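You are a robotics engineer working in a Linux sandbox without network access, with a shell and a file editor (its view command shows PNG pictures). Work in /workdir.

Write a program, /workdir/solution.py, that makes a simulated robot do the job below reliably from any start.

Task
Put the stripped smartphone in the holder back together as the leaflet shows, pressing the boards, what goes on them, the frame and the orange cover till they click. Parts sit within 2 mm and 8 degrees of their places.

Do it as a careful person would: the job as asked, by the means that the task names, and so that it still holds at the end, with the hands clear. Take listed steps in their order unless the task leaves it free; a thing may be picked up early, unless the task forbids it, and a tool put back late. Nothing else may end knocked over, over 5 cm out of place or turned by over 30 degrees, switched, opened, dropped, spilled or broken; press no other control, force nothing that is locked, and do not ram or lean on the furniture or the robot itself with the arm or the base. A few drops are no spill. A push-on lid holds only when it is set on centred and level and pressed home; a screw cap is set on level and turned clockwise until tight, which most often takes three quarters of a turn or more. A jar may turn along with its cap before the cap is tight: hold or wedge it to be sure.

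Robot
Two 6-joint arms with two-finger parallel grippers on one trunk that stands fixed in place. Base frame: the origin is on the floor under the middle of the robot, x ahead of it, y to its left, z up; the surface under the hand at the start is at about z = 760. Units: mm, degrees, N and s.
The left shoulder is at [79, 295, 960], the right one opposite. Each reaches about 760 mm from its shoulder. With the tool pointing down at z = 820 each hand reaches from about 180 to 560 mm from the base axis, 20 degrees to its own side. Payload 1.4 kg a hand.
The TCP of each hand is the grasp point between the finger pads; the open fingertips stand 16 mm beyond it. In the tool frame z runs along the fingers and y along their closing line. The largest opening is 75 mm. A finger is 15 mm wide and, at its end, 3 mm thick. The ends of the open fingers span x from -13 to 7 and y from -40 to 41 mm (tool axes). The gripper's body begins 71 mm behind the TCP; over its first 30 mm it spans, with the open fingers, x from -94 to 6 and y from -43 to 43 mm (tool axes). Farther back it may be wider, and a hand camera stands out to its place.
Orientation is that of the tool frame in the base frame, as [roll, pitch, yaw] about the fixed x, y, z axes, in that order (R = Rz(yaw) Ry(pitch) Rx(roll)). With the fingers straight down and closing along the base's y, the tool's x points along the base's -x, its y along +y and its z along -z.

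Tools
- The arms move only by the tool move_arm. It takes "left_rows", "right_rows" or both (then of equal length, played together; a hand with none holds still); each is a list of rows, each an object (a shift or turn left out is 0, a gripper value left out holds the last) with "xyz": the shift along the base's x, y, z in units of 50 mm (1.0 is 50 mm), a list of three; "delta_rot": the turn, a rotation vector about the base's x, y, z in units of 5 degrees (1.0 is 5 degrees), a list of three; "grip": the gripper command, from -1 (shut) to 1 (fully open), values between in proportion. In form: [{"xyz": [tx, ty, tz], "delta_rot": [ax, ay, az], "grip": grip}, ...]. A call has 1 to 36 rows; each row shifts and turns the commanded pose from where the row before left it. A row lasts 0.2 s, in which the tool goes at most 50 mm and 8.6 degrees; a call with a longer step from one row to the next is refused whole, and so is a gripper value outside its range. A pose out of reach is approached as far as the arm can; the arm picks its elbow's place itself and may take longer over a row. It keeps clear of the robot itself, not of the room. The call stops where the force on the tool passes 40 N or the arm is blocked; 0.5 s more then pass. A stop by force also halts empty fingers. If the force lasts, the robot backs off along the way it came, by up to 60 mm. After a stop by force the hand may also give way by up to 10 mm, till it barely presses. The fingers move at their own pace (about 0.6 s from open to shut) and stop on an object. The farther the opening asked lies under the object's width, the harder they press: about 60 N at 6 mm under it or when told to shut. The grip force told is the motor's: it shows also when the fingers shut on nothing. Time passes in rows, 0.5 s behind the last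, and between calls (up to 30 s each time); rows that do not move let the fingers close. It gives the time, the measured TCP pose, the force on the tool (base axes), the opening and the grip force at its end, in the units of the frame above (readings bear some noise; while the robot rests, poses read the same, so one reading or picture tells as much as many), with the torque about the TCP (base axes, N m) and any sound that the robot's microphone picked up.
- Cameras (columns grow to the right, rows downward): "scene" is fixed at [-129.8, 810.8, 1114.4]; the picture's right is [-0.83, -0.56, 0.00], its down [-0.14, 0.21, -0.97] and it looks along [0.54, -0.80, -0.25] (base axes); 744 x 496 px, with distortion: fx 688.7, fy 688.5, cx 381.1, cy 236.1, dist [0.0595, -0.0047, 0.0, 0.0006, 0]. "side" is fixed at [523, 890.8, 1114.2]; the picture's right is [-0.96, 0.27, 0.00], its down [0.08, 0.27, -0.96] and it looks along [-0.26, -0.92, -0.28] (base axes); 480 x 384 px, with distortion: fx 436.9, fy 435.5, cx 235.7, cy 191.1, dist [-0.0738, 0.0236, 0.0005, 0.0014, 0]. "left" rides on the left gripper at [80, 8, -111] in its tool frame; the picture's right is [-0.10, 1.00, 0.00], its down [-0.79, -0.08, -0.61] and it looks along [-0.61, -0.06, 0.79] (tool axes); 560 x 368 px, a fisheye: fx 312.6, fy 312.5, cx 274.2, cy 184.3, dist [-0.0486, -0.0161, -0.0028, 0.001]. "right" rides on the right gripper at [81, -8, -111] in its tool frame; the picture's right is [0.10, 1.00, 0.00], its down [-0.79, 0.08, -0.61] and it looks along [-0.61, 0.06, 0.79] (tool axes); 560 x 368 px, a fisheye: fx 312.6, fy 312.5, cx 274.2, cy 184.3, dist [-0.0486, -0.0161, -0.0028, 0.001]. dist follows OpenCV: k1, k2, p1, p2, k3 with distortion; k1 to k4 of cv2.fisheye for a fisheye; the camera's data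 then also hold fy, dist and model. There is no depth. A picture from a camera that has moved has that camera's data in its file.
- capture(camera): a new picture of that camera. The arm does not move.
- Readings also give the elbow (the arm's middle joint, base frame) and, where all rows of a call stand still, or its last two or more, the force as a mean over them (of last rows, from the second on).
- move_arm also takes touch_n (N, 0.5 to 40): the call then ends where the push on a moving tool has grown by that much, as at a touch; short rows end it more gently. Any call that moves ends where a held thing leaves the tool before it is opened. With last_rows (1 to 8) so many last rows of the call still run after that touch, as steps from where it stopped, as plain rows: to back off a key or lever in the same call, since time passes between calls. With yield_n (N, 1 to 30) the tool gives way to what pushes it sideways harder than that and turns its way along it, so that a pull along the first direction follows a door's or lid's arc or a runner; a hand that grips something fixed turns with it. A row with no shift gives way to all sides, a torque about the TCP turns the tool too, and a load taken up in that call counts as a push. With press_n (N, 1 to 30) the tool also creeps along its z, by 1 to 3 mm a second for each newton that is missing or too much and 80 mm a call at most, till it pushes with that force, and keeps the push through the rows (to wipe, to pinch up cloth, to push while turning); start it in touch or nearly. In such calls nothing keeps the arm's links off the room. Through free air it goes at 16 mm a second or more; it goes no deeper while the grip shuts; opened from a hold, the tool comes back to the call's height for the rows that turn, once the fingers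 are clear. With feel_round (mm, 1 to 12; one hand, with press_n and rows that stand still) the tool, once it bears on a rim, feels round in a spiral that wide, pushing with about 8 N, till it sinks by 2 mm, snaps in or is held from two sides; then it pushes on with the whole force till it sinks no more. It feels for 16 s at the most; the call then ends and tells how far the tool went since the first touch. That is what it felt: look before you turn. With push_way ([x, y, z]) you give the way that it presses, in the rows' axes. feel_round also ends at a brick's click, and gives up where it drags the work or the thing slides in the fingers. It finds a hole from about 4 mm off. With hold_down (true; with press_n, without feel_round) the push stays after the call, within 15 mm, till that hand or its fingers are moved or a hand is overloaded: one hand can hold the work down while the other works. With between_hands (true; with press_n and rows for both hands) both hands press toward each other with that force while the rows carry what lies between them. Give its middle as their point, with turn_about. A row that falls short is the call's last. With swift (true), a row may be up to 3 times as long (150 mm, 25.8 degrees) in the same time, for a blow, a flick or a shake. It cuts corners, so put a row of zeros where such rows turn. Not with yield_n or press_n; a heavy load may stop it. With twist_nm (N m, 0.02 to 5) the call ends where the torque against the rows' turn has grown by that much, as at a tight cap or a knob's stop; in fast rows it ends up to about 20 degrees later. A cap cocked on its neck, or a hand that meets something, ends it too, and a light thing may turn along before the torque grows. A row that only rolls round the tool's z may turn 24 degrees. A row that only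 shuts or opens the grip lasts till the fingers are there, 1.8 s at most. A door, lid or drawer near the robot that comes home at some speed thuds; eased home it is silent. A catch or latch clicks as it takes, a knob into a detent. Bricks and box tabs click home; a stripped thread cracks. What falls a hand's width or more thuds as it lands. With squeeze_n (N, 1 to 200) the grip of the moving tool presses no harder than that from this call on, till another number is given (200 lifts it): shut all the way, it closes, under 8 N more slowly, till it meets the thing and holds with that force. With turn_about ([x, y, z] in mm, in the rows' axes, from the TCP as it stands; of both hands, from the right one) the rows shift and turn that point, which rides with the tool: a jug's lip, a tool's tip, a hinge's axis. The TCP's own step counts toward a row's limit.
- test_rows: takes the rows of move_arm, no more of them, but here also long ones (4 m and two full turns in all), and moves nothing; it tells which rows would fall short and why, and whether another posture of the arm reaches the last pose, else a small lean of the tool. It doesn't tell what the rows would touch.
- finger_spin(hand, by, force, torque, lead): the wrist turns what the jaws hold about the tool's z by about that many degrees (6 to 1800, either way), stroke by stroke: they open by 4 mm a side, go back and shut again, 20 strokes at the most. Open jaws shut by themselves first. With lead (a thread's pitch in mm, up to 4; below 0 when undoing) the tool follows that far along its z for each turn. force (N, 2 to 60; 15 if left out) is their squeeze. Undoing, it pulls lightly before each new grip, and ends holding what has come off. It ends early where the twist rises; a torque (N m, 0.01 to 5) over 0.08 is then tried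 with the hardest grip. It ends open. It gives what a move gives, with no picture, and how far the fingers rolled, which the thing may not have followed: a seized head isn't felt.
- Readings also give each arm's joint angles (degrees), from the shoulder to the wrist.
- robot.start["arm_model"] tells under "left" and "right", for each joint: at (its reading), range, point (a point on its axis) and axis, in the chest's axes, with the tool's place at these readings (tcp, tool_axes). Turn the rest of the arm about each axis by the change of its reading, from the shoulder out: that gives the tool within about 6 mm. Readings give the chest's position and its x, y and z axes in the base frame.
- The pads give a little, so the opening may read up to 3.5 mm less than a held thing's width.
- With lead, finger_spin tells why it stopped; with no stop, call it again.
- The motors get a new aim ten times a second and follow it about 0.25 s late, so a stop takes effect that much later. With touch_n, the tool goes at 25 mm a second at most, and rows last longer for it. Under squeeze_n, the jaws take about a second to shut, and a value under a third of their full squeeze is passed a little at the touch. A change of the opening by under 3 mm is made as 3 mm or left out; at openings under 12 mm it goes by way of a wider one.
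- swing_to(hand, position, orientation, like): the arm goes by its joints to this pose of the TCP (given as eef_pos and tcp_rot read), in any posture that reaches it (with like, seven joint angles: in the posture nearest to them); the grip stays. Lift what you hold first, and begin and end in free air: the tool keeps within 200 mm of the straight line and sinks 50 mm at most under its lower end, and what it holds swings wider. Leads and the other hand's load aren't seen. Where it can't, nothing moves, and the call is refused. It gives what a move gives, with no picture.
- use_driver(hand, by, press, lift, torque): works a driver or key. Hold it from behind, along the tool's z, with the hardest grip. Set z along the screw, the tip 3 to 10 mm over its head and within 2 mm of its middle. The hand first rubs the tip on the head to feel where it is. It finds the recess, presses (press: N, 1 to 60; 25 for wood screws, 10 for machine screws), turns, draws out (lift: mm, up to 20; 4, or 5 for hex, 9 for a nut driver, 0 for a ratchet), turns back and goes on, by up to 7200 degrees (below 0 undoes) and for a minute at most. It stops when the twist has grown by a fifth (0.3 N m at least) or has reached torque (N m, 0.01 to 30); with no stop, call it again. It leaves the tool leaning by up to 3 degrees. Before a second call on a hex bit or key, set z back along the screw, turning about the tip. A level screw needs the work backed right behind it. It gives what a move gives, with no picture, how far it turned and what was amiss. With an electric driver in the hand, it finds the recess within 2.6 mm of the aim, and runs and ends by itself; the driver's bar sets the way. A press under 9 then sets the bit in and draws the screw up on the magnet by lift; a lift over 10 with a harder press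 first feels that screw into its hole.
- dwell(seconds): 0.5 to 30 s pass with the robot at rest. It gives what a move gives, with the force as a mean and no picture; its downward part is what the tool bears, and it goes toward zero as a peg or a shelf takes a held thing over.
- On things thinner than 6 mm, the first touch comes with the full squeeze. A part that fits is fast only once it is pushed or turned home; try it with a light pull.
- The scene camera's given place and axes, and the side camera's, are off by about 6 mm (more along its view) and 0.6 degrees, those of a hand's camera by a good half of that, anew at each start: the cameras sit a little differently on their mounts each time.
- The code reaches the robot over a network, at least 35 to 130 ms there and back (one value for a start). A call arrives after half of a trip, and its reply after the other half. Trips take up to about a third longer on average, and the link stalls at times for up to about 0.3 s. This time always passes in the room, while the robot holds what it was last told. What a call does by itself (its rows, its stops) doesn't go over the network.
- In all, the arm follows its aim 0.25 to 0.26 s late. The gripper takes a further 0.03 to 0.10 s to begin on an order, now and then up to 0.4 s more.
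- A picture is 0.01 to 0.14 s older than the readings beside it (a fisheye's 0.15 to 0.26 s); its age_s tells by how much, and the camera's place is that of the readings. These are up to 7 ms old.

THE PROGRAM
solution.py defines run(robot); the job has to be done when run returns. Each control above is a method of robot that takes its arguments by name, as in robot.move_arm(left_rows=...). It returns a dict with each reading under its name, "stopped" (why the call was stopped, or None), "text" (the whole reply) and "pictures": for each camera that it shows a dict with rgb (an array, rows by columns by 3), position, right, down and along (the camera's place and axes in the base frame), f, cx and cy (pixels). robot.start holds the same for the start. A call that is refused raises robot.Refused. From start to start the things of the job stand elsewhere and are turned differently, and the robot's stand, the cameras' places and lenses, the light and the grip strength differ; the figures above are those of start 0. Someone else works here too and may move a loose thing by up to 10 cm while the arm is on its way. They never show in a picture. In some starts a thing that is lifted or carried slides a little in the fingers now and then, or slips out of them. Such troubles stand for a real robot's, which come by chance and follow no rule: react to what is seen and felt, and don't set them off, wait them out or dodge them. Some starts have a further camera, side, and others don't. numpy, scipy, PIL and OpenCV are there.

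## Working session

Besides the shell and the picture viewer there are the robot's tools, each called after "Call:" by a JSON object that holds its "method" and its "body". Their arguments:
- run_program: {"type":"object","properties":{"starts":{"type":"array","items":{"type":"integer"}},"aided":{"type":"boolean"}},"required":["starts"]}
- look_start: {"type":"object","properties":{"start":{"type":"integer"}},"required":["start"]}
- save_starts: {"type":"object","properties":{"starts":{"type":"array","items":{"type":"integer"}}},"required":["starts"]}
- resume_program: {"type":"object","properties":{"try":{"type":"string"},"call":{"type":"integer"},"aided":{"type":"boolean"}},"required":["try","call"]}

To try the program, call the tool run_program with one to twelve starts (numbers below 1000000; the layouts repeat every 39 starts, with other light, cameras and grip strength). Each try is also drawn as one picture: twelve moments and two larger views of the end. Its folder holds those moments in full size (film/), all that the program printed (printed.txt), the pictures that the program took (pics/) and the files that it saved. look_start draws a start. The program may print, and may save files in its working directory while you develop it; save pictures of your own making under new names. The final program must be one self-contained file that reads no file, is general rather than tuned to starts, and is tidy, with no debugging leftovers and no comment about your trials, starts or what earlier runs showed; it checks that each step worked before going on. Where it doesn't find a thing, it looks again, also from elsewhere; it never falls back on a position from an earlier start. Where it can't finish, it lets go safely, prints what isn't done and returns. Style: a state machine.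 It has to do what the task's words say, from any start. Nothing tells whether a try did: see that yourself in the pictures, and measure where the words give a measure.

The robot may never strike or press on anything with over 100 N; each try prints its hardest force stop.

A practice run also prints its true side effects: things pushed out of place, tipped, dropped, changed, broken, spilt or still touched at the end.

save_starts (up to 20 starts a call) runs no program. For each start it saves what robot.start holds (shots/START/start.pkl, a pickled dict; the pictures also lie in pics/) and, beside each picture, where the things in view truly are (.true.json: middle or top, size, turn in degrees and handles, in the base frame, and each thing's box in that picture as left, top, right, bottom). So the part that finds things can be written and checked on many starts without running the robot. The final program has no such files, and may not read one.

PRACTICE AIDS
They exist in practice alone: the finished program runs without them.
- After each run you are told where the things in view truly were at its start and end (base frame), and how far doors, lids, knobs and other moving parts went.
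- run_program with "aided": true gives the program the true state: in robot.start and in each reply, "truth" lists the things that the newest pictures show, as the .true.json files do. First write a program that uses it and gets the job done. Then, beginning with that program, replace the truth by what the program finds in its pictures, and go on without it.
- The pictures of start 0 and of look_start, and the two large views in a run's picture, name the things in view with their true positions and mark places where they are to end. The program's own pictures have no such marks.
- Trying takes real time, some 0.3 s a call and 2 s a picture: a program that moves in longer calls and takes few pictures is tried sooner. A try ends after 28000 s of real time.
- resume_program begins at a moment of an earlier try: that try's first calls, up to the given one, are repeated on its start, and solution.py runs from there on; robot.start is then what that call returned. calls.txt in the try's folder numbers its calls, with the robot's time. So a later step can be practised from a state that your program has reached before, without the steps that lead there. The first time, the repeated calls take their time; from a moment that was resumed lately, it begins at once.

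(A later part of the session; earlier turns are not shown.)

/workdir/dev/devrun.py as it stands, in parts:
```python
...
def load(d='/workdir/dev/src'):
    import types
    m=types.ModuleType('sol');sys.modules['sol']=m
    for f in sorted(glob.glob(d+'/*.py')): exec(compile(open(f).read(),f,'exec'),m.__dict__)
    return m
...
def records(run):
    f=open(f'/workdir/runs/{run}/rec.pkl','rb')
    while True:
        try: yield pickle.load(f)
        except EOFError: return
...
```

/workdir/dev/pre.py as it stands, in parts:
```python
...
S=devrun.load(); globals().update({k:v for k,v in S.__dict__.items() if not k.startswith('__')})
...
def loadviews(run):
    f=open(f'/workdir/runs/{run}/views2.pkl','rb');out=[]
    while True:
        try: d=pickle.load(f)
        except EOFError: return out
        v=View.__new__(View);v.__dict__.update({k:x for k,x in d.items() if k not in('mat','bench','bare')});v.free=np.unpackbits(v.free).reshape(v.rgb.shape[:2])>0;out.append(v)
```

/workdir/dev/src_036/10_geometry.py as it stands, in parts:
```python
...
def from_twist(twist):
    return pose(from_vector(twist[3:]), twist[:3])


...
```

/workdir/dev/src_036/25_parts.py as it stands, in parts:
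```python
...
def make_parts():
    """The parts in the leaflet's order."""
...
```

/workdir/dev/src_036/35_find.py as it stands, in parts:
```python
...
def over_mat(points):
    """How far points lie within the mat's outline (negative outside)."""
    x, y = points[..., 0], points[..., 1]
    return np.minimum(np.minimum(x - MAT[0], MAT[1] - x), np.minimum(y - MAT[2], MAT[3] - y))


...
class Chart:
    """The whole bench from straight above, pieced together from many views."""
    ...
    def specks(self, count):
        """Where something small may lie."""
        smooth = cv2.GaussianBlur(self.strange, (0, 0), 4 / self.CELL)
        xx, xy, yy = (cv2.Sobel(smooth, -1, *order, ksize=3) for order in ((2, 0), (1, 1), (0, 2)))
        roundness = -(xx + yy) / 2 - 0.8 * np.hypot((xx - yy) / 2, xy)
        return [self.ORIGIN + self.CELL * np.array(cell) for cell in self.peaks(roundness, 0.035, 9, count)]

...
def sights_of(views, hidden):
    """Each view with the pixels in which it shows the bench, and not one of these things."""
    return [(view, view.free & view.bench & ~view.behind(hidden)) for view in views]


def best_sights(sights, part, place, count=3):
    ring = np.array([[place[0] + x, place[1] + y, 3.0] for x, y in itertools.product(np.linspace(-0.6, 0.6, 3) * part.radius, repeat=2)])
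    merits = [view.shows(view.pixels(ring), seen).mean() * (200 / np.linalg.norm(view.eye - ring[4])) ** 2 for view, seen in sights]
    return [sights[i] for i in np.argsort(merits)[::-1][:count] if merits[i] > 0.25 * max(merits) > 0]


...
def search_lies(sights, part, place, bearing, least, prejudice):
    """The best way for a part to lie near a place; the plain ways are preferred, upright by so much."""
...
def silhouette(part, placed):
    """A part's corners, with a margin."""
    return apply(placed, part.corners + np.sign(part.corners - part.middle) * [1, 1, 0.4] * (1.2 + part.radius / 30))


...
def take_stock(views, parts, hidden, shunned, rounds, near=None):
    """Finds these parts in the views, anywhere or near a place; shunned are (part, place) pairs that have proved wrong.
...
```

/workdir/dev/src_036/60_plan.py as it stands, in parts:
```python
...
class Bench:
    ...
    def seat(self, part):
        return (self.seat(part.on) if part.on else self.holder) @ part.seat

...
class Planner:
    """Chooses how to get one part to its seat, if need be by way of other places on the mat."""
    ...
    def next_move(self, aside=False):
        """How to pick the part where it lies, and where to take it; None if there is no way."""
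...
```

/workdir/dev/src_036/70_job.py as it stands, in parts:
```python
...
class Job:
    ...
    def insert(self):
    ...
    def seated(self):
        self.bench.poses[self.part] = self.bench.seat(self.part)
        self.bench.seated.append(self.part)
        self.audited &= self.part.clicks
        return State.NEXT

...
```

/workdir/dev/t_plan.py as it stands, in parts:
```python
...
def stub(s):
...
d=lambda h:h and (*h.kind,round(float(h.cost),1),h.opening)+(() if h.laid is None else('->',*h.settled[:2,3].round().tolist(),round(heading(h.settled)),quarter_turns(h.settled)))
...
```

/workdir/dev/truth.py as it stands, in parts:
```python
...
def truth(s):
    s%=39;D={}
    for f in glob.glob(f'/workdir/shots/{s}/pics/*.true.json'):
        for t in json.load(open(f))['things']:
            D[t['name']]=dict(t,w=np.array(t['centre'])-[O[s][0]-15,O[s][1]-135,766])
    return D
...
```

```bash
cd /workdir/dev; cat src/30_view.py; cat aid.py; cat t_plan.py | head -60
```

```text
# ---------------------------------------------------------------- pictures

MAT_SHADE, TABLE_SHADE, WOOD_SHADE = np.float32([[0.36, 0.92, 1.09], [0.28, 0.24, 0.21], [1.35, 1.0, 0.33]])
BENCH_SPREAD, TINT_CELL = np.float32([[0.14, 0.045, 0.03], [0.08, 0.022, 0.017]])


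def tint(shades):
    """Colours as brightness (log), red over green, and green over blue."""
    red, green, blue = np.moveaxis(shades, -1, 0)
    whole = red + green + blue + 0.2
    return np.stack([np.log(whole), (red - green) / whole, (green - blue) / whole], -1)


def likeness(change, spread):
    """From 0 to 1: how little a difference of tints is."""
    change = change / spread
    return (1 + np.einsum("...i,...i", change, change) / 10) ** -3


def average(image, weight, reach, otherwise):
    """The weighted mean round each pixel, and how much weight there is."""
    both = np.dstack([image * weight[..., None], weight]).astype(np.float32)
    both = cv2.GaussianBlur(cv2.resize(both, None, fx=0.25, fy=0.25, interpolation=cv2.INTER_AREA), (0, 0), reach / 4)
    both = cv2.resize(both, weight.shape[::-1])
    return (both[..., :-1] + 0.02 * otherwise) / (both[..., -1:] + 0.02), both[..., -1:]


@functools.cache
def fisheye_rays(shape, fx, fy, cx, cy, *dist):
    """The line of sight of each pixel."""
    v, u = np.indices(shape)
    flat = np.stack([(u - cx) / fx, (v - cy) / fy], -1)
    angles = np.linspace(0, 1.3, 200)
    angle = np.interp(np.linalg.norm(flat, axis=2), angles * np.polyval([*dist[::-1], 1], angles ** 2), angles)
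    return np.float32(np.dstack([unit(flat) * np.sin(angle)[..., None], np.cos(angle)]))


class View:
    """A picture with its lens and its camera's pose."""

    def __init__(self, picture):
        self.rgb = picture["rgb"]
        self.focal = np.array([picture["f"], picture.get("fy", picture["f"])])
        self.centre = np.array([picture["cx"], picture["cy"]])
        self.dist = np.array(picture.get("dist", np.zeros(5)), float)
        self.fisheye = picture.get("model") == "fisheye"
        axes = np.array([picture["right"], picture["down"], picture["along"]]).T
        self.camera = pose(Rotation.from_matrix(axes).as_matrix(), picture["position"])
        self.free = np.zeros(self.rgb.shape[:2], bool)
        self.free[4:-4, 4:-4] = True
        self.q = self.opening = self.hand = self.target = None

    def ceiling(self):
        """The brightest colour that each pixel can show, with the mat as the standard of light."""
        image, balance = self.rgb.astype(np.float32), np.ones(3, np.float32)
        mat = (blueness(image) > 0.9) & self.free
        if mat.sum() < 200:
            mat = self.free
        else:
            for channel, ratio in ((1, 2.3), (2, 1.19)):        # an overexposed mat is restored from its red
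                shown = image[..., channel]
                image[..., channel] = np.where(shown > 247, np.maximum(shown, ratio * image[..., channel - 1]), shown)
            balance = (np.median(image[mat][:, 1] / image[mat][:, 2]) / 0.84) ** np.float32([-1, 0, 1])
        light = (image * balance)[..., 1:].mean(2, keepdims=True)
        return np.float32(255 * balance / (average(light, mat, 24, np.median(light[mat]))[0] + 1))

    def shades(self):
        return self.rgb * self.ceiling / 255

    def tints(self):
        return tint(self.shades)

    def bare(self):
        """The colours of the bench without the things on it, and how much the picture is like that (0 to 1)."""
        mat, fits = self.mat, []
        for colour, region in ((MAT_SHADE, mat), (TABLE_SHADE, ~mat), (WOOD_SHADE, ~mat & self.area(*WOOD_AREA))):
            colour = np.minimum(colour, self.ceiling)
            for slack in (2.2, 1.0):
                weight = likeness(self.tints - tint(colour), slack * BENCH_SPREAD) ** 3 * (region & self.free & self.bench)
                colour, support = average(self.shades, weight, 14, colour)
            fits.append((colour, cv2.GaussianBlur(weight, (0, 0), 2) + support[..., 0]))
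        (blue, _), (table, table_support), (wood, wood_support) = fits
        beyond = np.where((table_support > wood_support)[..., None], table, wood)
        blend = ((self.shades - beyond) * (blue - beyond)).sum(2) / ((blue - beyond) ** 2).sum(2)
        near = cv2.blur(np.float32(mat), (7, 7))
        colours = beyond + (blue - beyond) * np.clip(blend, near > 0.99, near > 0.01)[..., None]
        flank = (cv2.blur(np.float32(self.area(shift(z=TABLE_Z), MAT)), (5, 5)) > 0.01) | (near > 0.01)      # the mat's dark side
        plain = []
        for expected in (colours, 0.3 * blue + 0.1 * beyond):
            change = self.tints - tint(expected)
            change[..., 0] *= np.where(change[..., 0] < 0, np.where(near > 0.99, 0.45, 0.25), 1)      # it may lie in a shadow
            plain.append(likeness(change, BENCH_SPREAD * (1.6 if plain else 1)))
        return colours, np.maximum(plain[0], 0.5 * plain[1] * (flank & (near < 0.99)))

    def usual(self):
        """How common each pixel's tint is on the holder and the phone."""
        cells = np.clip(np.rint((self.tints - (-1.6, -0.5, -0.4)) / TINT_CELL).astype(int), 0, 47)
        cells = np.ravel_multi_index(np.moveaxis(cells, -1, 0), (48,) * 3)
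        counts = np.bincount(cells[self.free & self.area(*HOLDER_AREA)], minlength=48 ** 3).reshape((48,) * 3)
        return (78 / TINT_CELL.prod() / (counts.sum() + 1) * gaussian_filter(np.float32(counts), (3, 1, 1))).take(cells)

    def mat(self):
        return self.area(*MAT_AREA)

    def bench(self):
        """The pixels that show where parts may lie."""
        return self.area(*BENCH_AREA) & ~self.area(*LEAFLET_AREAS[0]) & ~self.area(*LEAFLET_AREAS[1])

    def area(self, plane, bounds):
        """The pixels of a hand's camera that show a rectangle in a plane."""
        camera = inverse(plane) @ self.camera
        x, y, z = np.moveaxis(fisheye_rays(self.free.shape, *self.focal, *self.centre, *self.dist) @ np.float32(camera[:3, :3].T), -1, 0)
        span = -camera[2, 3] / np.minimum(z, -1e-6)
        x, y = camera[0, 3] + span * x, camera[1, 3] + span * y
        return (span > 0) & (x > bounds[0]) & (x < bounds[1]) & (y > bounds[2]) & (y < bounds[3])

    def behind(self, solids):
        """The pixels behind these small convex things."""
        mask = np.zeros(self.free.shape, np.uint8)
        for points in solids:
            if (unit(points - self.eye) @ self.camera[:3, 2]).max() > 0.3:
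                cv2.fillConvexPoly(mask, cv2.convexHull(np.rint(self.pixels(points)).astype(np.int32)), 1)
        return mask > 0

    @property
    def eye(self):
        return self.camera[:3, 3]

    def lens(self, points):
        """Pixels of points in the camera's frame."""
        k, flat, depth = self.dist, points[..., :2], points[..., 2:]
        if self.fisheye:
            radius = np.linalg.norm(flat, axis=-1, keepdims=True) + 1e-9
            angle = np.minimum(np.arctan2(radius, depth), 1.3)
            a2 = angle * angle
            flat = flat * angle * (1 + a2 * (k[0] + a2 * (k[1] + a2 * (k[2] + a2 * k[3])))) / radius
        else:
            flat = np.clip(flat / np.maximum(depth, 1e-3), -1.2, 1.2)
            r2 = (flat * flat).sum(-1, keepdims=True)
            flat = flat * (1 + r2 * (k[0] + r2 * k[1]))
        return flat * self.focal + self.centre

    def pixels(self, points):
        return self.lens(apply(inverse(self.camera), points))

    def shows(self, pixels, seen=None):
        rows, columns = self.free.shape
        u = np.clip(np.rint(pixels[..., 0]).astype(int), 0, columns - 1)
        v = np.clip(np.rint(pixels[..., 1]).astype(int), 0, rows - 1)
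        return (self.free if seen is None else seen)[v, u]

    def colours(self, pixels, image=None):
        flat = pixels.astype(np.float32).reshape(-1, pixels.shape[-2], 2)
        image = self.rgb.astype(np.float32) if image is None else image
        parts = [cv2.remap(image, flat[i:i + 30000], None, cv2.INTER_LINEAR) for i in range(0, len(flat), 30000)]
        return np.concatenate(parts).reshape(*pixels.shape[:-1], -1)

    def plan(self, x, y, z):
        """Colours on a level grid (rows x, columns y), and where they are seen."""
        pixels = self.pixels(np.stack(np.broadcast_arrays(x[:, None], y[None], z), -1))
        return self.colours(pixels), self.shows(pixels)

    def hide_hand(self, mount, margin, cargo=()):
        """Leaves out what the fingers, and any convex things in them, cover."""
        hidden = np.zeros(self.free.shape, np.uint8)
        fingers = [finger_corners(self.opening, side) for side in (-1, 1)]
        for piece in [*(f[:12] for f in fingers), *(f[8:] for f in fingers), *cargo]:
            corners = self.lens(apply(inverse(mount), piece))
            cv2.fillConvexPoly(hidden, cv2.convexHull(np.rint(16 * corners).astype(np.int32)), 1, shift=4)
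        hidden = cv2.dilate(hidden, cv2.getStructuringElement(cv2.MORPH_ELLIPSE, (2 * margin + 1,) * 2))
        v, u = np.indices(hidden.shape)
        self.free = (hidden == 0) & (np.hypot(u - self.centre[0], v - self.centre[1]) < 0.9 * self.focal[0])
        self.free &= (v > 3) & (v < self.centre[1] + 0.3 * self.focal[1]) & (u > 3) & (u < u.max() - 3)


def find_edges(view, placed, edges, reach):
    """Looks across each visible model edge for the picture's edge.

    Returns its offsets (pixels), their strengths, and the offsets' slopes for a twist of the model.
    """
    to_camera = inverse(view.camera) @ placed
    sight = unit(inverse(to_camera)[:3, 3] - edges[:, :3])
    edges = edges[((sight * edges[:, 12:15]).sum(1) > 0.03) | ((sight * edges[:, 15:18]).sum(1) > 0.03)]
    points = apply(to_camera, edges[:, :3])
    pixels = view.lens(points)
    seen = view.shows(pixels)
    edges, points, pixels = edges[seen], points[seen], pixels[seen]
    if not len(edges):
        return np.zeros(0), np.zeros(0), np.zeros((0, 6))
    slopes = np.stack([view.lens(points + 0.01 * axis) - pixels for axis in to_camera[:3, :3].T], 1) / 0.01
    along = unit((slopes * edges[:, 3:6, None]).sum(1))
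    across = np.stack([-along[:, 1], along[:, 0]], 1)
    across *= np.where(((slopes * edges[:, 6:9, None]).sum(1) * across).sum(1) < 0, -1, 1)[:, None]
    steps = np.arange(-reach - 1, reach + 1.01, 0.5)
    grid = (pixels[:, None, None] + steps[:, None, None] * across[:, None, None]
            + np.array([-1.0, 0, 1])[:, None] * along[:, None, None]).astype(np.float32)
    profile = cv2.remap(view.rgb.astype(np.float32), grid.reshape(len(edges), -1, 2), None, cv2.INTER_CUBIC)
    profile = profile.reshape(len(edges), len(steps), 3, 3).mean(2)
    change, steps = profile[:, 2:] - profile[:, :-2], steps[1:-1]
    size = np.linalg.norm(change, axis=2) + 1e-6
    expected = np.maximum((change * edges[:, None, 9:12]).sum(2), 0) ** 2 / size
    response = np.where(edges[:, 9:12].any(1)[:, None], expected, size)
    before, middle, after = response[:, :-2], response[:, 1:-1], response[:, 2:]
    merit = np.where((middle >= before) & (middle >= after), middle, 0) * np.exp(-0.5 * (steps[1:-1] / reach) ** 2)
    best = np.arange(len(edges)), merit.argmax(1)
    a, b, c = before[best], middle[best], after[best]
    offsets = steps[1:-1][best[1]] + 0.25 * np.clip((a - c) / (a - 2 * b + c - 1e-9), -1, 1)
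    slopes = (slopes * across[:, None]).sum(2)
    return offsets, np.where(merit[best] > 0, b, 0), np.hstack([slopes, np.cross(edges[:, :3], slopes)])


@dataclass
class Fit:
    pose: np.ndarray
    information: np.ndarray
    matched: float      # how many sample points lie on an edge of the picture
    share: float        # and what part of the visible ones that is
    resemblance: float = 0.0


def fit_edges(sights, start, information, reaches, expected=None):
    """The pose at which edge models lie best on their pictures; sights are (view, edges) pairs."""
    expected = start if expected is None else expected
    placed, total, matched, count = start, information, 0.0, 0
    for reach in reaches:
        offsets, strengths, slopes = map(np.concatenate, zip(*(
            find_edges(view, placed, edges, reach) for view, edges in sights)))
        trust = strengths ** 2 / (strengths ** 2 + 6.0 ** 2)
        strayed, twist = to_twist(inverse(expected) @ placed), np.zeros(6)
        for width in (0.8, 0.6, 0.4, 0.3, 0.3):
            weights = 4 * trust / (1 + ((offsets - slopes @ twist) / max(width * reach, 0.5)) ** 2) ** 2
            total = (slopes * weights[:, None]).T @ slopes + information
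            twist = np.linalg.solve(total, slopes.T @ (weights * offsets) - information @ strayed)
        placed = placed @ from_twist(twist)
        matched, count = (trust * (np.abs(offsets - slopes @ twist) < 0.7)).sum(), len(offsets)
    return Fit(placed, total, matched, matched / max(count, 1))


def blueness(colours):
    """From 0 to 1: how much a colour is the mat's."""
    red, green, blue = np.moveaxis(colours, -1, 0)
    cool = (np.minimum(green, blue) - red) / (np.maximum(green, blue) + 25)
    even = green / (blue + 1)
    return np.clip((cool - 0.14) / 0.14, 0, 1) * np.clip((even - 0.58) / 0.1, 0, 1) * np.clip((1.25 - even) / 0.15, 0, 1)


def find_mat(views):
    """The mat frame in the base frame, roughly, from pictures whose cameras are in the base frame."""
    cell, best = 5.0, (0.0, None)
    x, y = np.arange(-100, 1100, cell), np.arange(-800, 800, cell)
    votes = np.zeros((len(x), len(y)), np.float32)
    for view in views:
        colours, seen = view.plan(x, y, MAT_HEIGHT)
        blue = blueness(colours)
        votes += seen * (blue - 0.5 * (1 - blue) * (colours[..., 0] > 1.3 * colours[..., 2] + 10) - 0.1)
    u, v = np.meshgrid(np.arange(-50, 51) * cell, np.arange(-80, 81) * cell, indexing="ij")
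    for bearing in range(-12, 13, 2):
        local = apply(turn("z", -bearing), np.stack([u, v, 0 * u], -1))
        depth = np.minimum.reduce([local[..., 0] - MAT[0], MAT[1] - local[..., 0],
                                   local[..., 1] - MAT[2], MAT[3] - local[..., 1]])
        pattern = (np.clip(depth / cell, -1, 1) * (depth > -40)).astype(np.float32)
        scores = cv2.matchTemplate(votes, pattern, cv2.TM_CCORR) / (pattern > 0).sum()
        i, j = np.unravel_index(scores.argmax(), scores.shape)
        if scores[i, j] > best[0]:
            best = scores[i, j], shift(x[i + 50], y[j + 80], MAT_HEIGHT) @ turn("z", bearing)
    return best[1] if best[0] > 0.25 else None


def find_bench(view):
    """Guesses at the bench's pose in a view whose camera pose may be far off."""
    cell = 2.0
    x, y = np.arange(-260, 150, cell), np.arange(-400, 400, cell)
    u, v = np.meshgrid(x[20:-20], y[20:-20], indexing="ij")
    low, low_seen = view.plan(x, y, 0.0)
    high, high_seen = view.plan(x, y, JAW_Z)
    blue = (blueness(low) - 0.5) * low_seen
    yellow = np.clip(5 * (high[..., 1] - high[..., 2]) / (high.sum(-1) + 30), 0, 1) * high_seen
    guesses = []
    for bearing in (-6, -3, 0, 3, 6):
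        a, b, _ = np.moveaxis(apply(turn("z", -bearing), np.stack([u, v, 0 * u], -1)), -1, 0)
        depth = np.minimum.reduce([a - MAT[0], MAT[1] - a, b - MAT[2], MAT[3] - b])
        jaws = sum(((a > x0 - 1) & (a < x1 + 1) & (b > y0) & (b < y1)) for x0, x1, y0, y1 in JAWS).astype(np.float32)
        patterns = ((blue, np.clip(depth / 6, -1, 1) * (np.abs(depth) < 25)),
                    (yellow, 12 * (cv2.GaussianBlur(jaws, (0, 0), 1) - cv2.GaussianBlur(jaws, (0, 0), 3))))
        scores = [cv2.matchTemplate(image.astype(np.float32), pattern.astype(np.float32), cv2.TM_CCORR)
                  for image, pattern in patterns]
        for score in (scores[0] + scores[1], scores[1]):
            i, j = np.unravel_index(score.argmax(), score.shape)
            guesses.append(shift((i - 20) * cell, (j - 20) * cell) @ turn("z", bearing))
    return guesses
"""dev: Job with a chosen subset of parts and true poses in place of the first survey"""
from pre import *
from t_plan import true_pose
import traceback
class Aided(Job):
    only=None;cheat=True;limit=2400;most=6
    @property
    def due(s):
        if s.robot.t>s.limit: return None
        return next((p for p in s.bench.parts if p not in s.bench.seated and p not in s.skipped and (s.only is None or p.name.split()[0] in s.only)),None)
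    skipped=()
    def setback(s,then):
        if s.part and s.setbacks[s.part]>=s.most and not s.arm.gripped and 'board' not in s.part.name:
            P('SKIP',s.part.name);s.skipped+=(s.part,);s.arm.lift(10) if apply(s.arm.hand,TIP)[2]<45 else 0;return State.NEXT
        return Job.setback(s,then)
    def survey(s):
        if s.surveys or not s.cheat: return Job.survey(s)
        s.surveys=1;TR=truth(devrun.startno())
        for p in s.bench.parts:
            q,tilt=true_pose(p,TR)
            if tilt>60: q=resting(p,q@turn('x',90 if tilt<130 else 180),q[:2,3],q[2,3])
            elif tilt>2: q=resting(p,q,q[:2,3],None)
            s.bench.note(p,q)
        s.doubtful={p for p,q in s.bench.poses.items() if q[2,2]<.999};return State.NEXT
def go(robot,cls=None,**kw):
    job=(cls or Aided)(devrun.Rec(robot));job.__dict__.update(kw)
    try: job.run()
    except Exception: P(traceback.format_exc());print('CRASH',traceback.format_exc()[-300:])
    P('END t',job.robot.t,'cpu',time.process_time(),'setbacks',{p and p.name:n for p,n in job.setbacks.items() if n});flush()
class Odd(Aided):
    cheat=False
    def __init__(s,robot):
        Aided.__init__(s,robot);TR=truth(devrun.startno());s.only=[]
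        for p in s.bench.parts:
            t=[t for n,t in TR.items() if n.endswith(p.name)][0]
            if t['tilt']>9 or p.small and (over_mat(t['w'])<7 or t['tilt']>2): s.only.append(p.name.split()[0])
        P('ODD',s.only)
    def insert(s):
        s.skipped+=(s.part,);P('DONE',s.part.name);s.hold=replace(s.hold,laid=None);return State.LAY_DOWN
from pre import *
from cam import O
def true_pose(part,TR):
    t=[t for n,t in TR.items() if n.endswith(part.name)][0]
    z=6.8 if part.on_stand else t['foot_top_z'][0]-766
    return shift(*t['w'][:2],z)@turn('z',t['yaw']+90),t['tilt']
FLIP=-1 if '-f' in sys.argv else 1
sys.argv=[a for a in sys.argv if a!='-f']
def stub(s):
    st=pickle.load(open(f'/workdir/shots/{s}/start.pkl','rb'))
    arms=[Arm(devrun.Stub(st),n,Counter()) for n in('left','right')]
    for a in arms:a.base=inverse(shift(O[s][0]-15,O[s][1]-135,766))
    b=Bench();TR=truth(s)
    for p in b.parts:
        q,tilt=true_pose(p,TR)
        if tilt>60: q=resting(p,q@turn('y',FLIP*90 if tilt<130 else 180),q[:2,3],TABLE_Z)
        elif tilt>2: q=resting(p,q,q[:2,3],None)
        b.note(p,q)
    return arms,b
d=lambda h:h and (*h.kind,round(float(h.cost),1),h.opening)+(() if h.laid is None else('->',*h.settled[:2,3].round().tolist(),round(heading(h.settled)),quarter_turns(h.settled)))
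if __name__=='__main__':
  for s in map(int,sys.argv[1:]):
    arms,b=stub(s);print('start',s,O[s]);T=time.time()
    for p in b.parts:
        t=time.time();pl=Planner(b,arms,p);out=[]
        for k in range(5):
            h=pl.next_move();out.append(d(h))
            if not h or h.laid is None: break
            b.note(p,h.settled)
        if len(out)>1 or not h or h.cost>3: print(f'  {p.name:18}',len(pl.holds),*out,round(time.time()-t,1))
        b.poses[p]=b.seat(p)
    print('  time',round(time.time()-T))
```

```bash
cd /workdir/dev; grep -n -E "found|examined|not here|==" /workdir/runs/036_start309/log.txt | head -120 | cut -c1-150 | awk 'NR<=60'
```

```text
1:== CALIBRATE None t 0 cpu 1
2:== SURVEY None t 42.2 cpu 6
3:  found battery 1.57 0.0 [-153.2  -134.      0.      0.      0.   -153.33]
4:  found rear cover 1.51 0.0 [ -36.   -316.      0.      0.      0.    -32.68]
5:  found mid frame 1.24 0.0 [-46.  305.2   0.    0.    0.  -24. ]
6:  found link strip 0.98 0.0 [-153.58  -24.14    0.      0.      0.     63.32]
7:  found charging board 0.81 6.8 [  30.34 -134.87    6.8     0.      0.     -3.32]
8:  found logic board 0.75 6.8 [ 16.   134.8    6.8    0.     0.     1.34]
9:  found sim reader 1.14 6.8 [-149.82   13.93    6.8     0.      0.     -3.35]
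10:  found connector clip 1.05 6.8 [-96.58 -75.55   6.8    0.     0.   176.69]
11:  found loudspeaker 0.97 0.0 [ -48.05 -176.43    0.      0.      0.    116.66]
12:  found shield can 0.92 6.8 [-149.85  134.83    6.8     0.      0.      0.  ]
13:  found earpiece 0.85 0.0 [ -84.98 -190.38    0.      0.      0.     33.35]
14:  found headphone module 0.69 0.0 [  48.32 -170.28    0.      0.      0.    160.06]
15:  found selfie camera 0.51 0.0 [ 51.94 232.12   0.     0.     0.    13.4 ]
16:  found wide camera 0.48 0.0 [-120.83  196.83    0.      0.      0.     60.  ]
17:  found vibration motor 0.48 0.0 [-145.67  164.85    0.      0.      0.    -13.4 ]
18:  found main camera -0.02 -6.0 [  9.62 363.65  -6.     0.     0.     6.7 ]
19:== NEXT None t 42.2 cpu 38
20:== PLAN headphone module t 42.2 cpu 38
22:== PICK headphone module t 42.2 cpu 41
29:== LAY_DOWN headphone module t 91.5 cpu 42
31:== NEXT headphone module t 105.9 cpu 42
32:== PLAN headphone module t 105.9 cpu 42
34:== PICK headphone module t 105.9 cpu 42
49:== INSERT headphone module t 155.0 cpu 47
57:== RECOVER headphone module t 189.0 cpu 48
59:== LAY_DOWN headphone module t 192.3 cpu 48
61:== NEXT headphone module t 206.3 cpu 49
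62:== PLAN headphone module t 206.3 cpu 49
64:== PICK headphone module t 206.3 cpu 49
71:== INSERT headphone module t 221.8 cpu 50
80:== CHECK headphone module t 264.6 cpu 51
83:== NEXT headphone module t 270.3 cpu 51
84:== PLAN selfie camera t 270.3 cpu 51
86:== PICK selfie camera t 270.3 cpu 51
93:== INSERT selfie camera t 292.0 cpu 53
103:== CHECK selfie camera t 346.7 cpu 53
106:== PLAN selfie camera t 352.3 cpu 54
108:== PICK selfie camera t 352.3 cpu 55
118:== LAY_DOWN selfie camera t 379.7 cpu 56
120:== NEXT selfie camera t 394.3 cpu 56
121:== PLAN selfie camera t 394.3 cpu 56
123:== PICK selfie camera t 394.3 cpu 56
134:== INSERT selfie camera t 419.5 cpu 57
143:== CHECK selfie camera t 465.8 cpu 58
146:== NEXT selfie camera t 471.6 cpu 58
147:== PLAN earpiece t 471.6 cpu 58
149:== PICK earpiece t 471.6 cpu 60
156:== LAY_DOWN earpiece t 494.6 cpu 61
158:== NEXT earpiece t 507.8 cpu 61
159:== PLAN earpiece t 507.8 cpu 61
161:== PICK earpiece t 507.8 cpu 61
171:== INSERT earpiece t 536.9 cpu 64
180:== CHECK earpiece t 577.6 cpu 64
183:== NEXT earpiece t 583.1 cpu 65
184:== PLAN vibration motor t 583.1 cpu 65
186:== PICK vibration motor t 583.1 cpu 65
193:== INSERT vibration motor t 609.3 cpu 66
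207:== CHECK vibration motor t 695.2 cpu 70
```

```bash
cd /workdir/dev; cat > /tmp/t309.py <<'E'
import sys; sys.path.insert(0,'/workdir/dev')
from pre import *
V=loadviews('036_start309')[:12]
print([ (v.n,v.tag,v.eye.round().tolist()) for v in V])
parts=make_parts()
S.DEBUG=1
import io,contextlib
buf=io.StringIO()
with contextlib.redirect_stdout(buf):
    F=take_stock(V,parts,[HOLDER_CORNERS,KNOB_CORNERS],[],SURVEY_ROUNDS)
for l in buf.getvalue().splitlines():
    if 'main' in l: print(l)
hidden=[HOLDER_CORNERS,KNOB_CORNERS]+[silhouette(p,f.pose) for p,f in F.items() if p.name!='main camera']
sights=sights_of(V,hidden)
ch=Chart(sights); print(np.array(ch.specks(12)).tolist())
p=[p for p in parts if p.name=='main camera'][0]
S.DEBUG=2
print(search_lies(best_sights(sights,p,(72,294)),p,np.array([72,294.]),0,-2,0.15))
print([(v.n,np.linalg.norm(v.eye-[72,294,0]).round()) for v,_ in best_sights(sights,p,(72,294))])
cv2.imwrite('/tmp/a.png',cv2.resize(np.uint8(255*ch.strange[::-1,::-1]),None,fx=3,fy=3))
E
python /tmp/t309.py
```

```text
[(27, ('right', None), [-211.0, 31.0, 165.0]), (27, ('right', None), [-177.0, 143.0, 180.0]), (27, ('right', None), [-167.0, 256.0, 203.0]), (27, ('right', None), [-213.0, 290.0, 221.0]), (27, ('right', None), [-223.0, 160.0, 207.0]), (27, ('right', None), [-135.0, 120.0, 160.0]), (27, ('right', None), [-211.0, -1.0, 163.0]), (27, ('right', None), [-180.0, -103.0, 182.0]), (27, ('right', None), [-162.0, -215.0, 206.0]), (27, ('right', None), [-213.0, -250.0, 228.0]), (27, ('right', None), [-226.0, -127.0, 215.0]), (27, ('right', None), [-143.0, -93.0, 165.0])]
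0.15 main camera [ 12. 370.] -0.02 -6.0 [0. 0. 1.]
0.15 main camera [ 66. 292.] -0.08 0.0 [0. 0. 1.]
0.15 main camera [ -92. -332.] -0.25 -6.0 [0. 1. 0.]
0.15 main camera [-180.  296.] -0.12 0.0 [0. 1. 0.]
0.15 main camera [ -2. 378.] -0.03 -6.0 [0. 0. 1.]
0.15 main camera [  -2. -338.] -0.09 -6.0 [0. 0. 1.]
0.15 main camera [-180.  250.] -0.21 0.0 [0. 1. 0.]
[[12.0, 370.0], [66.0, 292.0], [-92.0, -332.0], [14.0, -130.0], [-152.0, 126.0], [90.0, 270.0], [-180.0, 296.0], [32.0, -124.0], [-2.0, 378.0], [-2.0, -338.0], [-180.0, 250.0], [-180.0, 320.0]]
      main camera [ 72. 294.] [0. 0. 1.] 0.0 -0.08
      main camera [ 72. 294.] [0. 1. 0.] 0.0 -0.49
      main camera [ 72. 294.] [ 0.  0. -1.] 0.0 -0.36
Find(score=np.float64(-0.07869638805026209), pose=array([[  0.8 ,  -0.6 ,   0.  ,  73.79],
       [  0.6 ,   0.8 ,   0.  , 294.6 ],
       [  0.  ,   0.  ,   1.  ,   0.  ],
       [  0.  ,   0.  ,   0.  ,   1.  ]]), level=0.0)
[(27, np.float64(315.0)), (27, np.float64(342.0)), (27, np.float64(385.0))]
```

View /tmp/a.png

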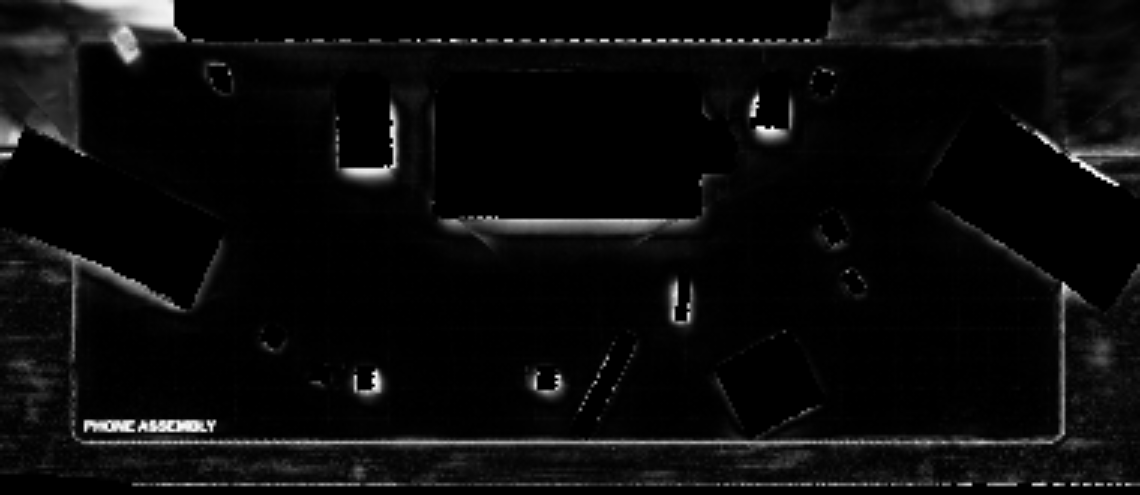

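```bash
cd /workdir/dev; grep -n -E "main" /workdir/runs/036_start309/log.txt | cut -c1-150; grep -n "not here" /workdir/runs/036_start309/log.txt
```

```text
18:  found main camera -0.02 -6.0 [  9.62 363.65  -6.     0.     0.     6.7 ]
423:== PLAN main camera t 1343.3 cpu 103
424:== EXAMINE main camera t 1343.3 cpu 103
426:== NEXT main camera t 1354.9 cpu 105
427:== SURVEY main camera t 1354.9 cpu 105
434:  found main camera -0.04 0.0 [   5.65 -312.45    0.      0.      0.     33.35]
435:== NEXT main camera t 1393.8 cpu 125
436:== PLAN main camera t 1393.8 cpu 125
437:== EXAMINE main camera t 1393.8 cpu 125
438:  examined main camera 0.00 0.0 [  -1.09 -311.26    0.      0.      0.     46.6 ]
439:== PLAN main camera t 1435.6 cpu 128
452:== PLAN main camera t 1493.3 cpu 138
454:== PICK main camera t 1493.3 cpu 138
456:== EXAMINE main camera t 1498.9 cpu 139
458:== NEXT main camera t 1516.9 cpu 141
459:== SURVEY main camera t 1516.9 cpu 141
461:== RECOVER main camera t 1531.8 cpu 141
462:== EXAMINE main camera t 1531.8 cpu 141
464:== NEXT main camera t 1546.6 cpu 143
465:SKIP main camera
466:== NEXT main camera t 1550.5 cpu 143
637:  found main camera -0.15 0.0 [ 71.75 294.38   0.     0.     0.    26.65]
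747:END t 2704.2 cpu 219.37 setbacks {'headphone module': 1, 'selfie camera': 2, 'logic board': 1, 'sim reader': 1, 'main camera': 8, 'rear cover': 3,
425:  not here [  9.62 363.65  -2.62]
457:  not here [  -1.24 -311.4     3.38]
463:  not here [  -1.24 -311.4     3.38]
632:  not here [-46.68 304.58   5.28]
719:  not here [ 0.    0.   25.65]
```

```bash
cd /workdir/dev; sed -n 423,466p /workdir/runs/036_start309/log.txt | cut -c1-150
```

```text
== PLAN main camera t 1343.3 cpu 103
== EXAMINE main camera t 1343.3 cpu 103
  not here [  9.62 363.65  -2.62]
== NEXT main camera t 1354.9 cpu 105
== SURVEY main camera t 1354.9 cpu 105
  found battery 1.64 0.0 [-152.8  -134.      0.      0.      0.   -151.35]
  found rear cover 1.57 0.0 [ -36.   -316.8     0.      0.      0.    -33.32]
  found mid frame 1.27 0.0 [-46.   305.2    0.     0.     0.   -24.67]
  found link strip 0.81 0.0 [-95.58 -36.98   0.     0.     0.    58.66]
  found connector clip 1.15 6.8 [-97.52 -74.88   6.8    0.     0.     0.67]
  found loudspeaker 0.96 0.0 [ -48.16 -176.18    0.      0.      0.    120.01]
  found main camera -0.04 0.0 [   5.65 -312.45    0.      0.      0.     33.35]
== NEXT main camera t 1393.8 cpu 125
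== PLAN main camera t 1393.8 cpu 125
== EXAMINE main camera t 1393.8 cpu 125
  examined main camera 0.00 0.0 [  -1.09 -311.26    0.      0.      0.     46.6 ]
== PLAN main camera t 1435.6 cpu 128
== PLAN rear cover t 1435.6 cpu 133
  hold ('right', 0, -90, 0) -8.6 (0, 0) [-110.   -240.      0.      0.     -0.    180.01]
== PICK rear cover t 1435.6 cpu 137
  spot 1.55 [-2.41  5.12  0.    0.    0.    1.17]
  near share 0.90 like 0.38 [ 0.16 -0.34 -0.03  0.03  0.01 -0.24]
  near share 0.91 like 0.36 [ 0.64 -0.45 -0.04  0.05  0.01  0.06]
  at grasp 6 [ 0.67 -0.78  0.33  0.28 -0.33  0.  ] [ -6.9   57.44  62.5   57.37  90.1  113.76]
  held share 0.97 like 0.21 [ 0.1  -0.06 -0.18  0.44 -0.08  0.03]
  shut -1.05 out 6.4 4.0
== LAY_DOWN rear cover t 1475.2 cpu 138
  opened 9.95 0.0 [-0.   -0.29 -0.1 ] {'snap': 5, 'pop': 0}
== NEXT rear cover t 1493.3 cpu 138
== PLAN main camera t 1493.3 cpu 138
  hold ('right', 1, 0, 4) -0.4 (0, 0) False
== PICK main camera t 1493.3 cpu 138
  spot -0.75 [-12.14   0.21   0.     0.    -0.    22.66]
== EXAMINE main camera t 1498.9 cpu 139
  not here [  -1.24 -311.4     3.38]
== NEXT main camera t 1516.9 cpu 141
== SURVEY main camera t 1516.9 cpu 141
TROUBLE the right arm can't get to its goal None
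== RECOVER main camera t 1531.8 cpu 141
== EXAMINE main camera t 1531.8 cpu 141
  not here [  -1.24 -311.4     3.38]
== NEXT main camera t 1546.6 cpu 143
SKIP main camera
== NEXT main camera t 1550.5 cpu 143
```

```bash
cd /workdir/dev; cat rn.py; grep -n -E "^ *[0-9]+" /workdir/runs/036_start309/calls.txt | awk '$0 ~ /15[123][0-9]\./' | cut -c1-170 | head -30; python - <<'E'
from cam import O
print(O)
E
```

```text
"""rn.py RUN n0 n1: calls by number, with the aim's summed shift"""
import sys,numpy as np,devrun
np.set_printoptions(precision=1,suppress=True,linewidth=200)
run,n0,n1=sys.argv[1],int(sys.argv[2]),int(sys.argv[3])
for n,(name,kw,r) in enumerate(devrun.records(run)):
    if n<n0: continue
    if n>n1: break
    if name!='move_arm': print(n,name[:3],end=' | ');continue
    a='left' if 'left_rows' in kw else 'right';rows=kw[a+'_rows']
    if 'refused' in r: print(n,r);continue
    print(n,r['t'],a[0],len(rows),'' if 'grip' not in rows[0] else f"g{(rows[0]['grip']+1)*37.5:.1f}",kw.get('squeeze_n',''),'d',50*np.sum([x['xyz'] for x in rows],0),np.array(r[a+'_eef_pos']),np.array(r[a+'_joint angles'])[[0,1,3,4,5,6]],'F',np.array(r[a+'_force']),'w',r[a+'_width'],r[a+'_grasp_force'],(r['stopped'] or '')[:70],r.get('heard') or '')
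976:976 1510.3 s move_arm
977:977 1514.2 s move_arm
978:978 1516.9 s move_arm
979:979 1517.0 s capture
980:980 1523.5 s move_arm
981:981 1523.6 s capture
982:982 1527.0 s move_arm
983:983 1527.2 s capture
984:984 1529.4 s move_arm
985:985 1530.7 s move_arm
986:986 1531.8 s move_arm
987:987 1534.3 s move_arm
988:988 1536.0 s move_arm
989:989 1536.1 s capture
{0: (475, 175), 1: (525, 225), 2: (475, 125), 3: (575, 75), 4: (425, 225), 5: (575, 125), 6: (425, 75), 7: (525, 75), 8: (575, 225), 9: (525, 275), 10: (475, 125), 11: (525, 275), 12: (575, 125), 13: (525, 275), 14: (425, 75), 15: (425, 175), 16: (575, 125), 17: (425, 175), 18: (575, 125), 19: (575, 175), 20: (525, 175), 21: (525, 125), 22: (575, 125), 23: (475, 125), 24: (475, 225), 25: (525, 125), 26: (475, 225), 27: (475, 125), 28: (425, 225), 29: (525, 175), 30: (625, 225), 31: (625, 175), 32: (425, 75), 33: (625, 225), 34: (525, 175), 35: (475, 225), 36: (625, 125), 37: (575, 225), 38: (525, 125)}
```

```bash
cd /workdir; grep -c "can't get to its goal" runs/03[2-6]*/log.txt | grep -v ":0"; grep -h "TROUBLE" runs/03[2-6]*/log.txt | sort | uniq -c | sort -rn | cut -c1-160
```

```text
runs/032_start202/log.txt:1
runs/036_start308/log.txt:9
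runs/036_start309/log.txt:1
     11 TROUBLE the right arm can't get to its goal None
      7 TROUBLE there is nowhere to look from None
      4 TROUBLE the left hand met something stopped in row 2 (left hand): the arm was blocked (hand on something outside); the commanded pose is now the measure
      4 TROUBLE the left arm doesn't reach that far None
      3 TROUBLE the right hand met something stopped in row 3 (right hand): the force on the tool passed its limit at 40 N (the readings are from after the stop
      2 TROUBLE the part slipped out of the fingers None
      2 TROUBLE the left hand met something stopped in row 3 (left hand): the force on the tool passed its limit at 40 N (the readings are from after the stop);
      1 TROUBLE the right hand met something stopped in row 2 (right hand): the force on the tool passed its limit at 42 N (the readings are from after the stop
      1 TROUBLE the right hand met something stopped in row 2 (right hand): the force on the tool passed its limit at 40 N (the readings are from after the stop
      1 TROUBLE the right arm doesn't reach that far None
      1 TROUBLE the part slipped out of the fingers stopped in row 6 (left hand): the held thing left the tool; the commanded pose is now the measured one
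      1 TROUBLE the part slipped out of the fingers stopped in row 5 (right hand): the held thing left the tool; the commanded pose is now the measured one
      1 TROUBLE the part slipped out of the fingers stopped in row 3 (left hand): the held thing left the tool; the commanded pose is now the measured one
      1 TROUBLE the left hand met something stopped in row 3 (left hand): the held thing left the tool; the commanded pose is now the measured one
      1 TROUBLE the left hand met something stopped in row 3 (left hand): the arm was blocked; the commanded pose is now the measured one
      1 TROUBLE the left hand met something stopped in row 2 (left hand): the arm was blocked; the commanded pose is now the measured one
      1 TROUBLE the left hand met something stopped in row 18 (left hand): the arm was blocked (hand on something outside); the commanded pose is now the measur
```

```bash
cd /workdir/dev; python rn.py 036_start309 980 988 | cut -c1-200; cat > /tmp/t3.py <<'E'
import sys; sys.path.insert(0,'/workdir/dev')
from pre import *
import devrun
for n,(name,kw,r) in enumerate(devrun.records('036_start309')):
    if n in (984,): print(r['text'][:900]); print({k:v for k,v in r.items() if 'eef' in k or 'elbow' in k or 'joint' in k})
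    if n>985: break
st=pickle.load(open('/workdir/shots/0/start.pkl','rb'));print(st['arm_model']['right']['range'])
E
python /tmp/t3.py
```

```text
980 1523.5 r 20 g70.0  d [-84.8 292.3  58.9] [515.3  -1.  870.2] [33.8 58.2 43.  58.4 99.1 30.5] F [10.1  6.9  0.6] w 72.0 0.1  
981 cap | 982 1527.0 r 6 g20.0  d [  22.6 -113.8   -3.2] [ 537.2 -110.   870.2] [20.7 60.7 37.3 69.2 91.9 18.5] F [11.1  5.2  1.6] w 21.0 0.1  
983 cap | 984 1529.4 r 7 g45.0  d [   1.1 -145.7   -3. ] [ 557.3 -257.   869.1] [ 3.1 65.8 27.9 78.8 88.9 16.2] F [ 7.8 -0.3 -0.6] w 45.0 0.1  
985 1530.7 r 3 g45.0  d [-12.3  -0.5  -1.4] [ 574.1 -257.8  867.3] [ 3.1 67.3 25.1 76.5 89.3 16.7] F [-4.9 -1.1 -3. ] w 45.0 0.1  
986 1531.8 r 4 g45.0  d [-29.1   0.3   0.4] [ 540. -258.  851.] [ 3.3 66.7 30.5 80.2 89.4 16.7] F [ 9.8  0.6 -2. ] w 45.0 0.0  
987 1534.3 r 8 g75.0  d [ 70.7 -62.6 -27.3] [ 579.  -319.3  837.2] [-1.4 64.1 38.3 64.9 91.5 -2.6] F [-3.1  0.8 -0.2] w 75.0 0.0  
988 1536.0 r 5 g75.0  d [ 31.7  -1.3 -13.5] [ 613.6 -321.3  826.5] [-2.  66.8 36.1 57.5 89.8 -3.1] F [-1.1  0.4 -1.5] w 75.0 0.0  
t: 1529.4
left_eef_pos: [270.3, 340.8, 1002.6]
left_tcp_rot: [-179.8, 0.4, -169.7]
left_force: [-0.4, -0.3, 0.8]
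left_ft_torque: [-0.03, -0.02, -0.01]
left_width: 45.0
left_grasp_force: 0.1
left_joint angles: [-10.9, -3.3, 0.0, 102.6, 80.2, 89.8, -0.6]
left_elbow: [65.0, 301.0, 1223.9]
right_eef_pos: [557.3, -257.0, 869.1]
right_tcp_rot: [176.8, 7.0, 166.9]
right_force: [7.8, -0.3, -0.6]
right_ft_torque: [-0.02, -0.26, 0.02]
right_width: 45.0
right_grasp_force: 0.1
right_joint angles: [3.1, 65.8, 0.0, 27.9, 78.8, 88.9, 16.2]
right_elbow: [320.2, -285.9, 1068.1]
right joints allow a turn about the tool's z of: [100.0, -140.0]
chest position: [-0.1, 0.0, 960.1]
chest axes: [[1.0, 0.0, 0.0], [0.0, 1.0, 0.0], [0.0, 0.0, 1.0]]
stops so far: 7, the hardest at 40 N
{'left_eef_pos': [270.3, 340.8, 1002.6], 'left_joint angles': [-10.9, -3.3, 0.0, 102.6, 80.2, 89.8, -0.6], 'left_elbow': [65.0, 301.0, 1223.9], 'right_eef_pos': [557.3, -257.0, 869.1], 'right_joint angles': [3.1, 65.8, 0.0, 27.9, 78.8, 88.9, 16.2], 'right_elbow': [320.2, -285.9, 1068.1], "right joints allow a turn about the tool's z of": [100.0, -140.0]}
[[-148.0, 173.0], [-88.0, 118.0], [0.0, 0.0], [2.0, 175.0], [-88.0, 88.0], [2.0, 178.0], [-118.0, 118.0]]
```

```bash
cd /workdir/dev; cat src/20_shapes.py | grep -n -E "HULL|STAND|PILLAR|TRAVEL|FINGER_SECT|JAW|HOLDER|FLOOR" | cut -c1-200; cat > /tmp/t4.py <<'E'
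import sys; sys.path.insert(0,'/workdir/dev')
from t_plan import *
print(sorted(round(over_mat(t['w'])) for s in range(39) for n,t in truth(s).items() if any(n.endswith(p.name) for p in make_parts()[:0]+PARTS) )[:25]) if (PARTS:=make_parts()) else 0
arms,b=stub(30)
for p in b.parts[:12]: b.poses[p]=b.seat(p);b.seated.append(p)
p=b.parts[12];pl=Planner(b,arms,p)
print([d(h) for h in pl.holds[:8]])
for off in [(0,0,0,0,0,0),(-0.2,-2.7,0.9,0,4.5,0),(-0.2,-2.7,0.9,0,-4.5,0),(2,0,1,0,8,0),(3,2,1,1,0,3)]:
    b.poses[p]=b.seat(p)@from_twist(np.array(off)*[1,1,1,DEG,DEG,DEG]);print(off,d(pl.next_move()))
E
python /tmp/t4.py; grep -n "link" /workdir/runs/036_start303/log.txt | head -40 | cut -c1-140; for f in /workdir/runs/03[2-6]*/log.txt; do grep -c "LAY_DOWN link" $f; done | sort | uniq -c
```

```text
42:TABLE_Z, TABLE_EDGE, STAND_Z = -6.0, -220.0, 6.8
44:JAWS = [(30.9, 35.95, -21.25, 21.25), (-35.95, -30.9, -21.25, 21.25),
46:JAW_Z = 19.3
47:HOLDER = (39.92, 88.0, 15.58)
48:FLOOR_Z = 19.5
49:TRAVEL_Z = 68.0
51:STAND_FRONT, STAND_TOP, PILLAR = 167.0, 855.0, 85.0     # the robot's stand and the radius of a shoulder on it
53:HOLDER_CORNERS = np.array([[x * sx, y * sy, z] for sx, sy in itertools.product((-1, 1), (-1, -0.3, 0.3, 1))
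57:MAT_AREA, HOLDER_AREA = (np.eye(4), MAT), (shift(z=FLOOR_Z), (-34, 34, -76, 76))
62:    x, y, z = HOLDER
64:    rows = [outline(*jaw, JAW_Z, YELLOW - DARK, gap=1.5) for jaw in JAWS]
86:HAND_HULL = np.array([[x, y, z] for x, z, half in ((6, -58, 55), (-94, -60, 55), (-98, -130, 45), (-90, -200, 50),
89:FINGER_SECTIONS = [(TIP_Z, -TIP_HALF, TIP_THICK), (1, -18, 5.2), (-12.3, -30, 7.5), (-28, -48, 14), (-45, -70, 21),
94:    return np.array([[x, side * (opening / 2 + y), z] for z, back, thick in FINGER_SECTIONS
[-18, -15, -14, -13, -13, -13, -12, -12, -12, -11, -10, -10, -10, -10, -10, -9, -9, -9, -8, -8, -7, -7, -5, -5, -5]
[('left', 0, 90, -3, 2.5, 0.0), ('left', 0, 90, -3, 3.4, 0.0), ('left', 0, 90, -3, 4.4, 0.0), ('left', 0, -90, 4, 4.9, 0.0), ('left', 0, 90, -2, 5.3, 0.0), ('left', 0, 90, -2, 5.6, 0.0), ('left', 0, -90, 4, 5.6, 0.0), ('left', 0, 90, -3, 5.7, 0.0)]
(0, 0, 0, 0, 0, 0) None
(-0.2, -2.7, 0.9, 0, 4.5, 0) None
(-0.2, -2.7, 0.9, 0, -4.5, 0) None
(2, 0, 1, 0, 8, 0) None
(3, 2, 1, 1, 0, 3) None
8:  found link strip 0.75 0.0 [-164.98  219.02    0.      0.      0.    116.02]
466:== AUDIT link strip t 1310.8 cpu 123
475:== NEXT link strip t 1324.4 cpu 124
476:== PLAN link strip t 1324.4 cpu 124
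478:== PICK link strip t 1324.4 cpu 126
485:== INSERT link strip t 1346.4 cpu 127
489:== RECOVER link strip t 1354.8 cpu 127
490:== CHECK link strip t 1356.7 cpu 127
492:  sight link strip score 0.76 [-0.22 -2.68  0.87  0.25 -4.5  -2.05]
493:== PLAN link strip t 1363.8 cpu 128
494:== PRESS link strip t 1363.8 cpu 128
498:== CHECK link strip t 1379.3 cpu 129
500:  sight link strip score 0.91 [  1.92  -4.29  -0.19  -0.44 -10.4    0.1 ]
501:== PLAN link strip t 1384.2 cpu 129
502:== RUB link strip t 1384.2 cpu 130
505:== CHECK link strip t 1400.0 cpu 130
507:  sight link strip score 0.74 [  1.97  -3.53   0.08  -0.49 -10.79   0.23]
508:== PLAN link strip t 1404.8 cpu 131
509:== PRESS link strip t 1404.8 cpu 132
514:== CHECK link strip t 1425.5 cpu 133
516:  sight link strip score 0.74 [ 1.7  -3.26  0.66 -0.41 -5.88  0.37]
517:== PLAN link strip t 1430.5 cpu 133
518:SKIP link strip
519:== NEXT link strip t 1430.5 cpu 134
636:END t 1810.8 cpu 156.57 setbacks {'sim reader': 1, 'loudspeaker': 1, 'battery': 2, 'link strip': 8}
     46 0
      2 1
```

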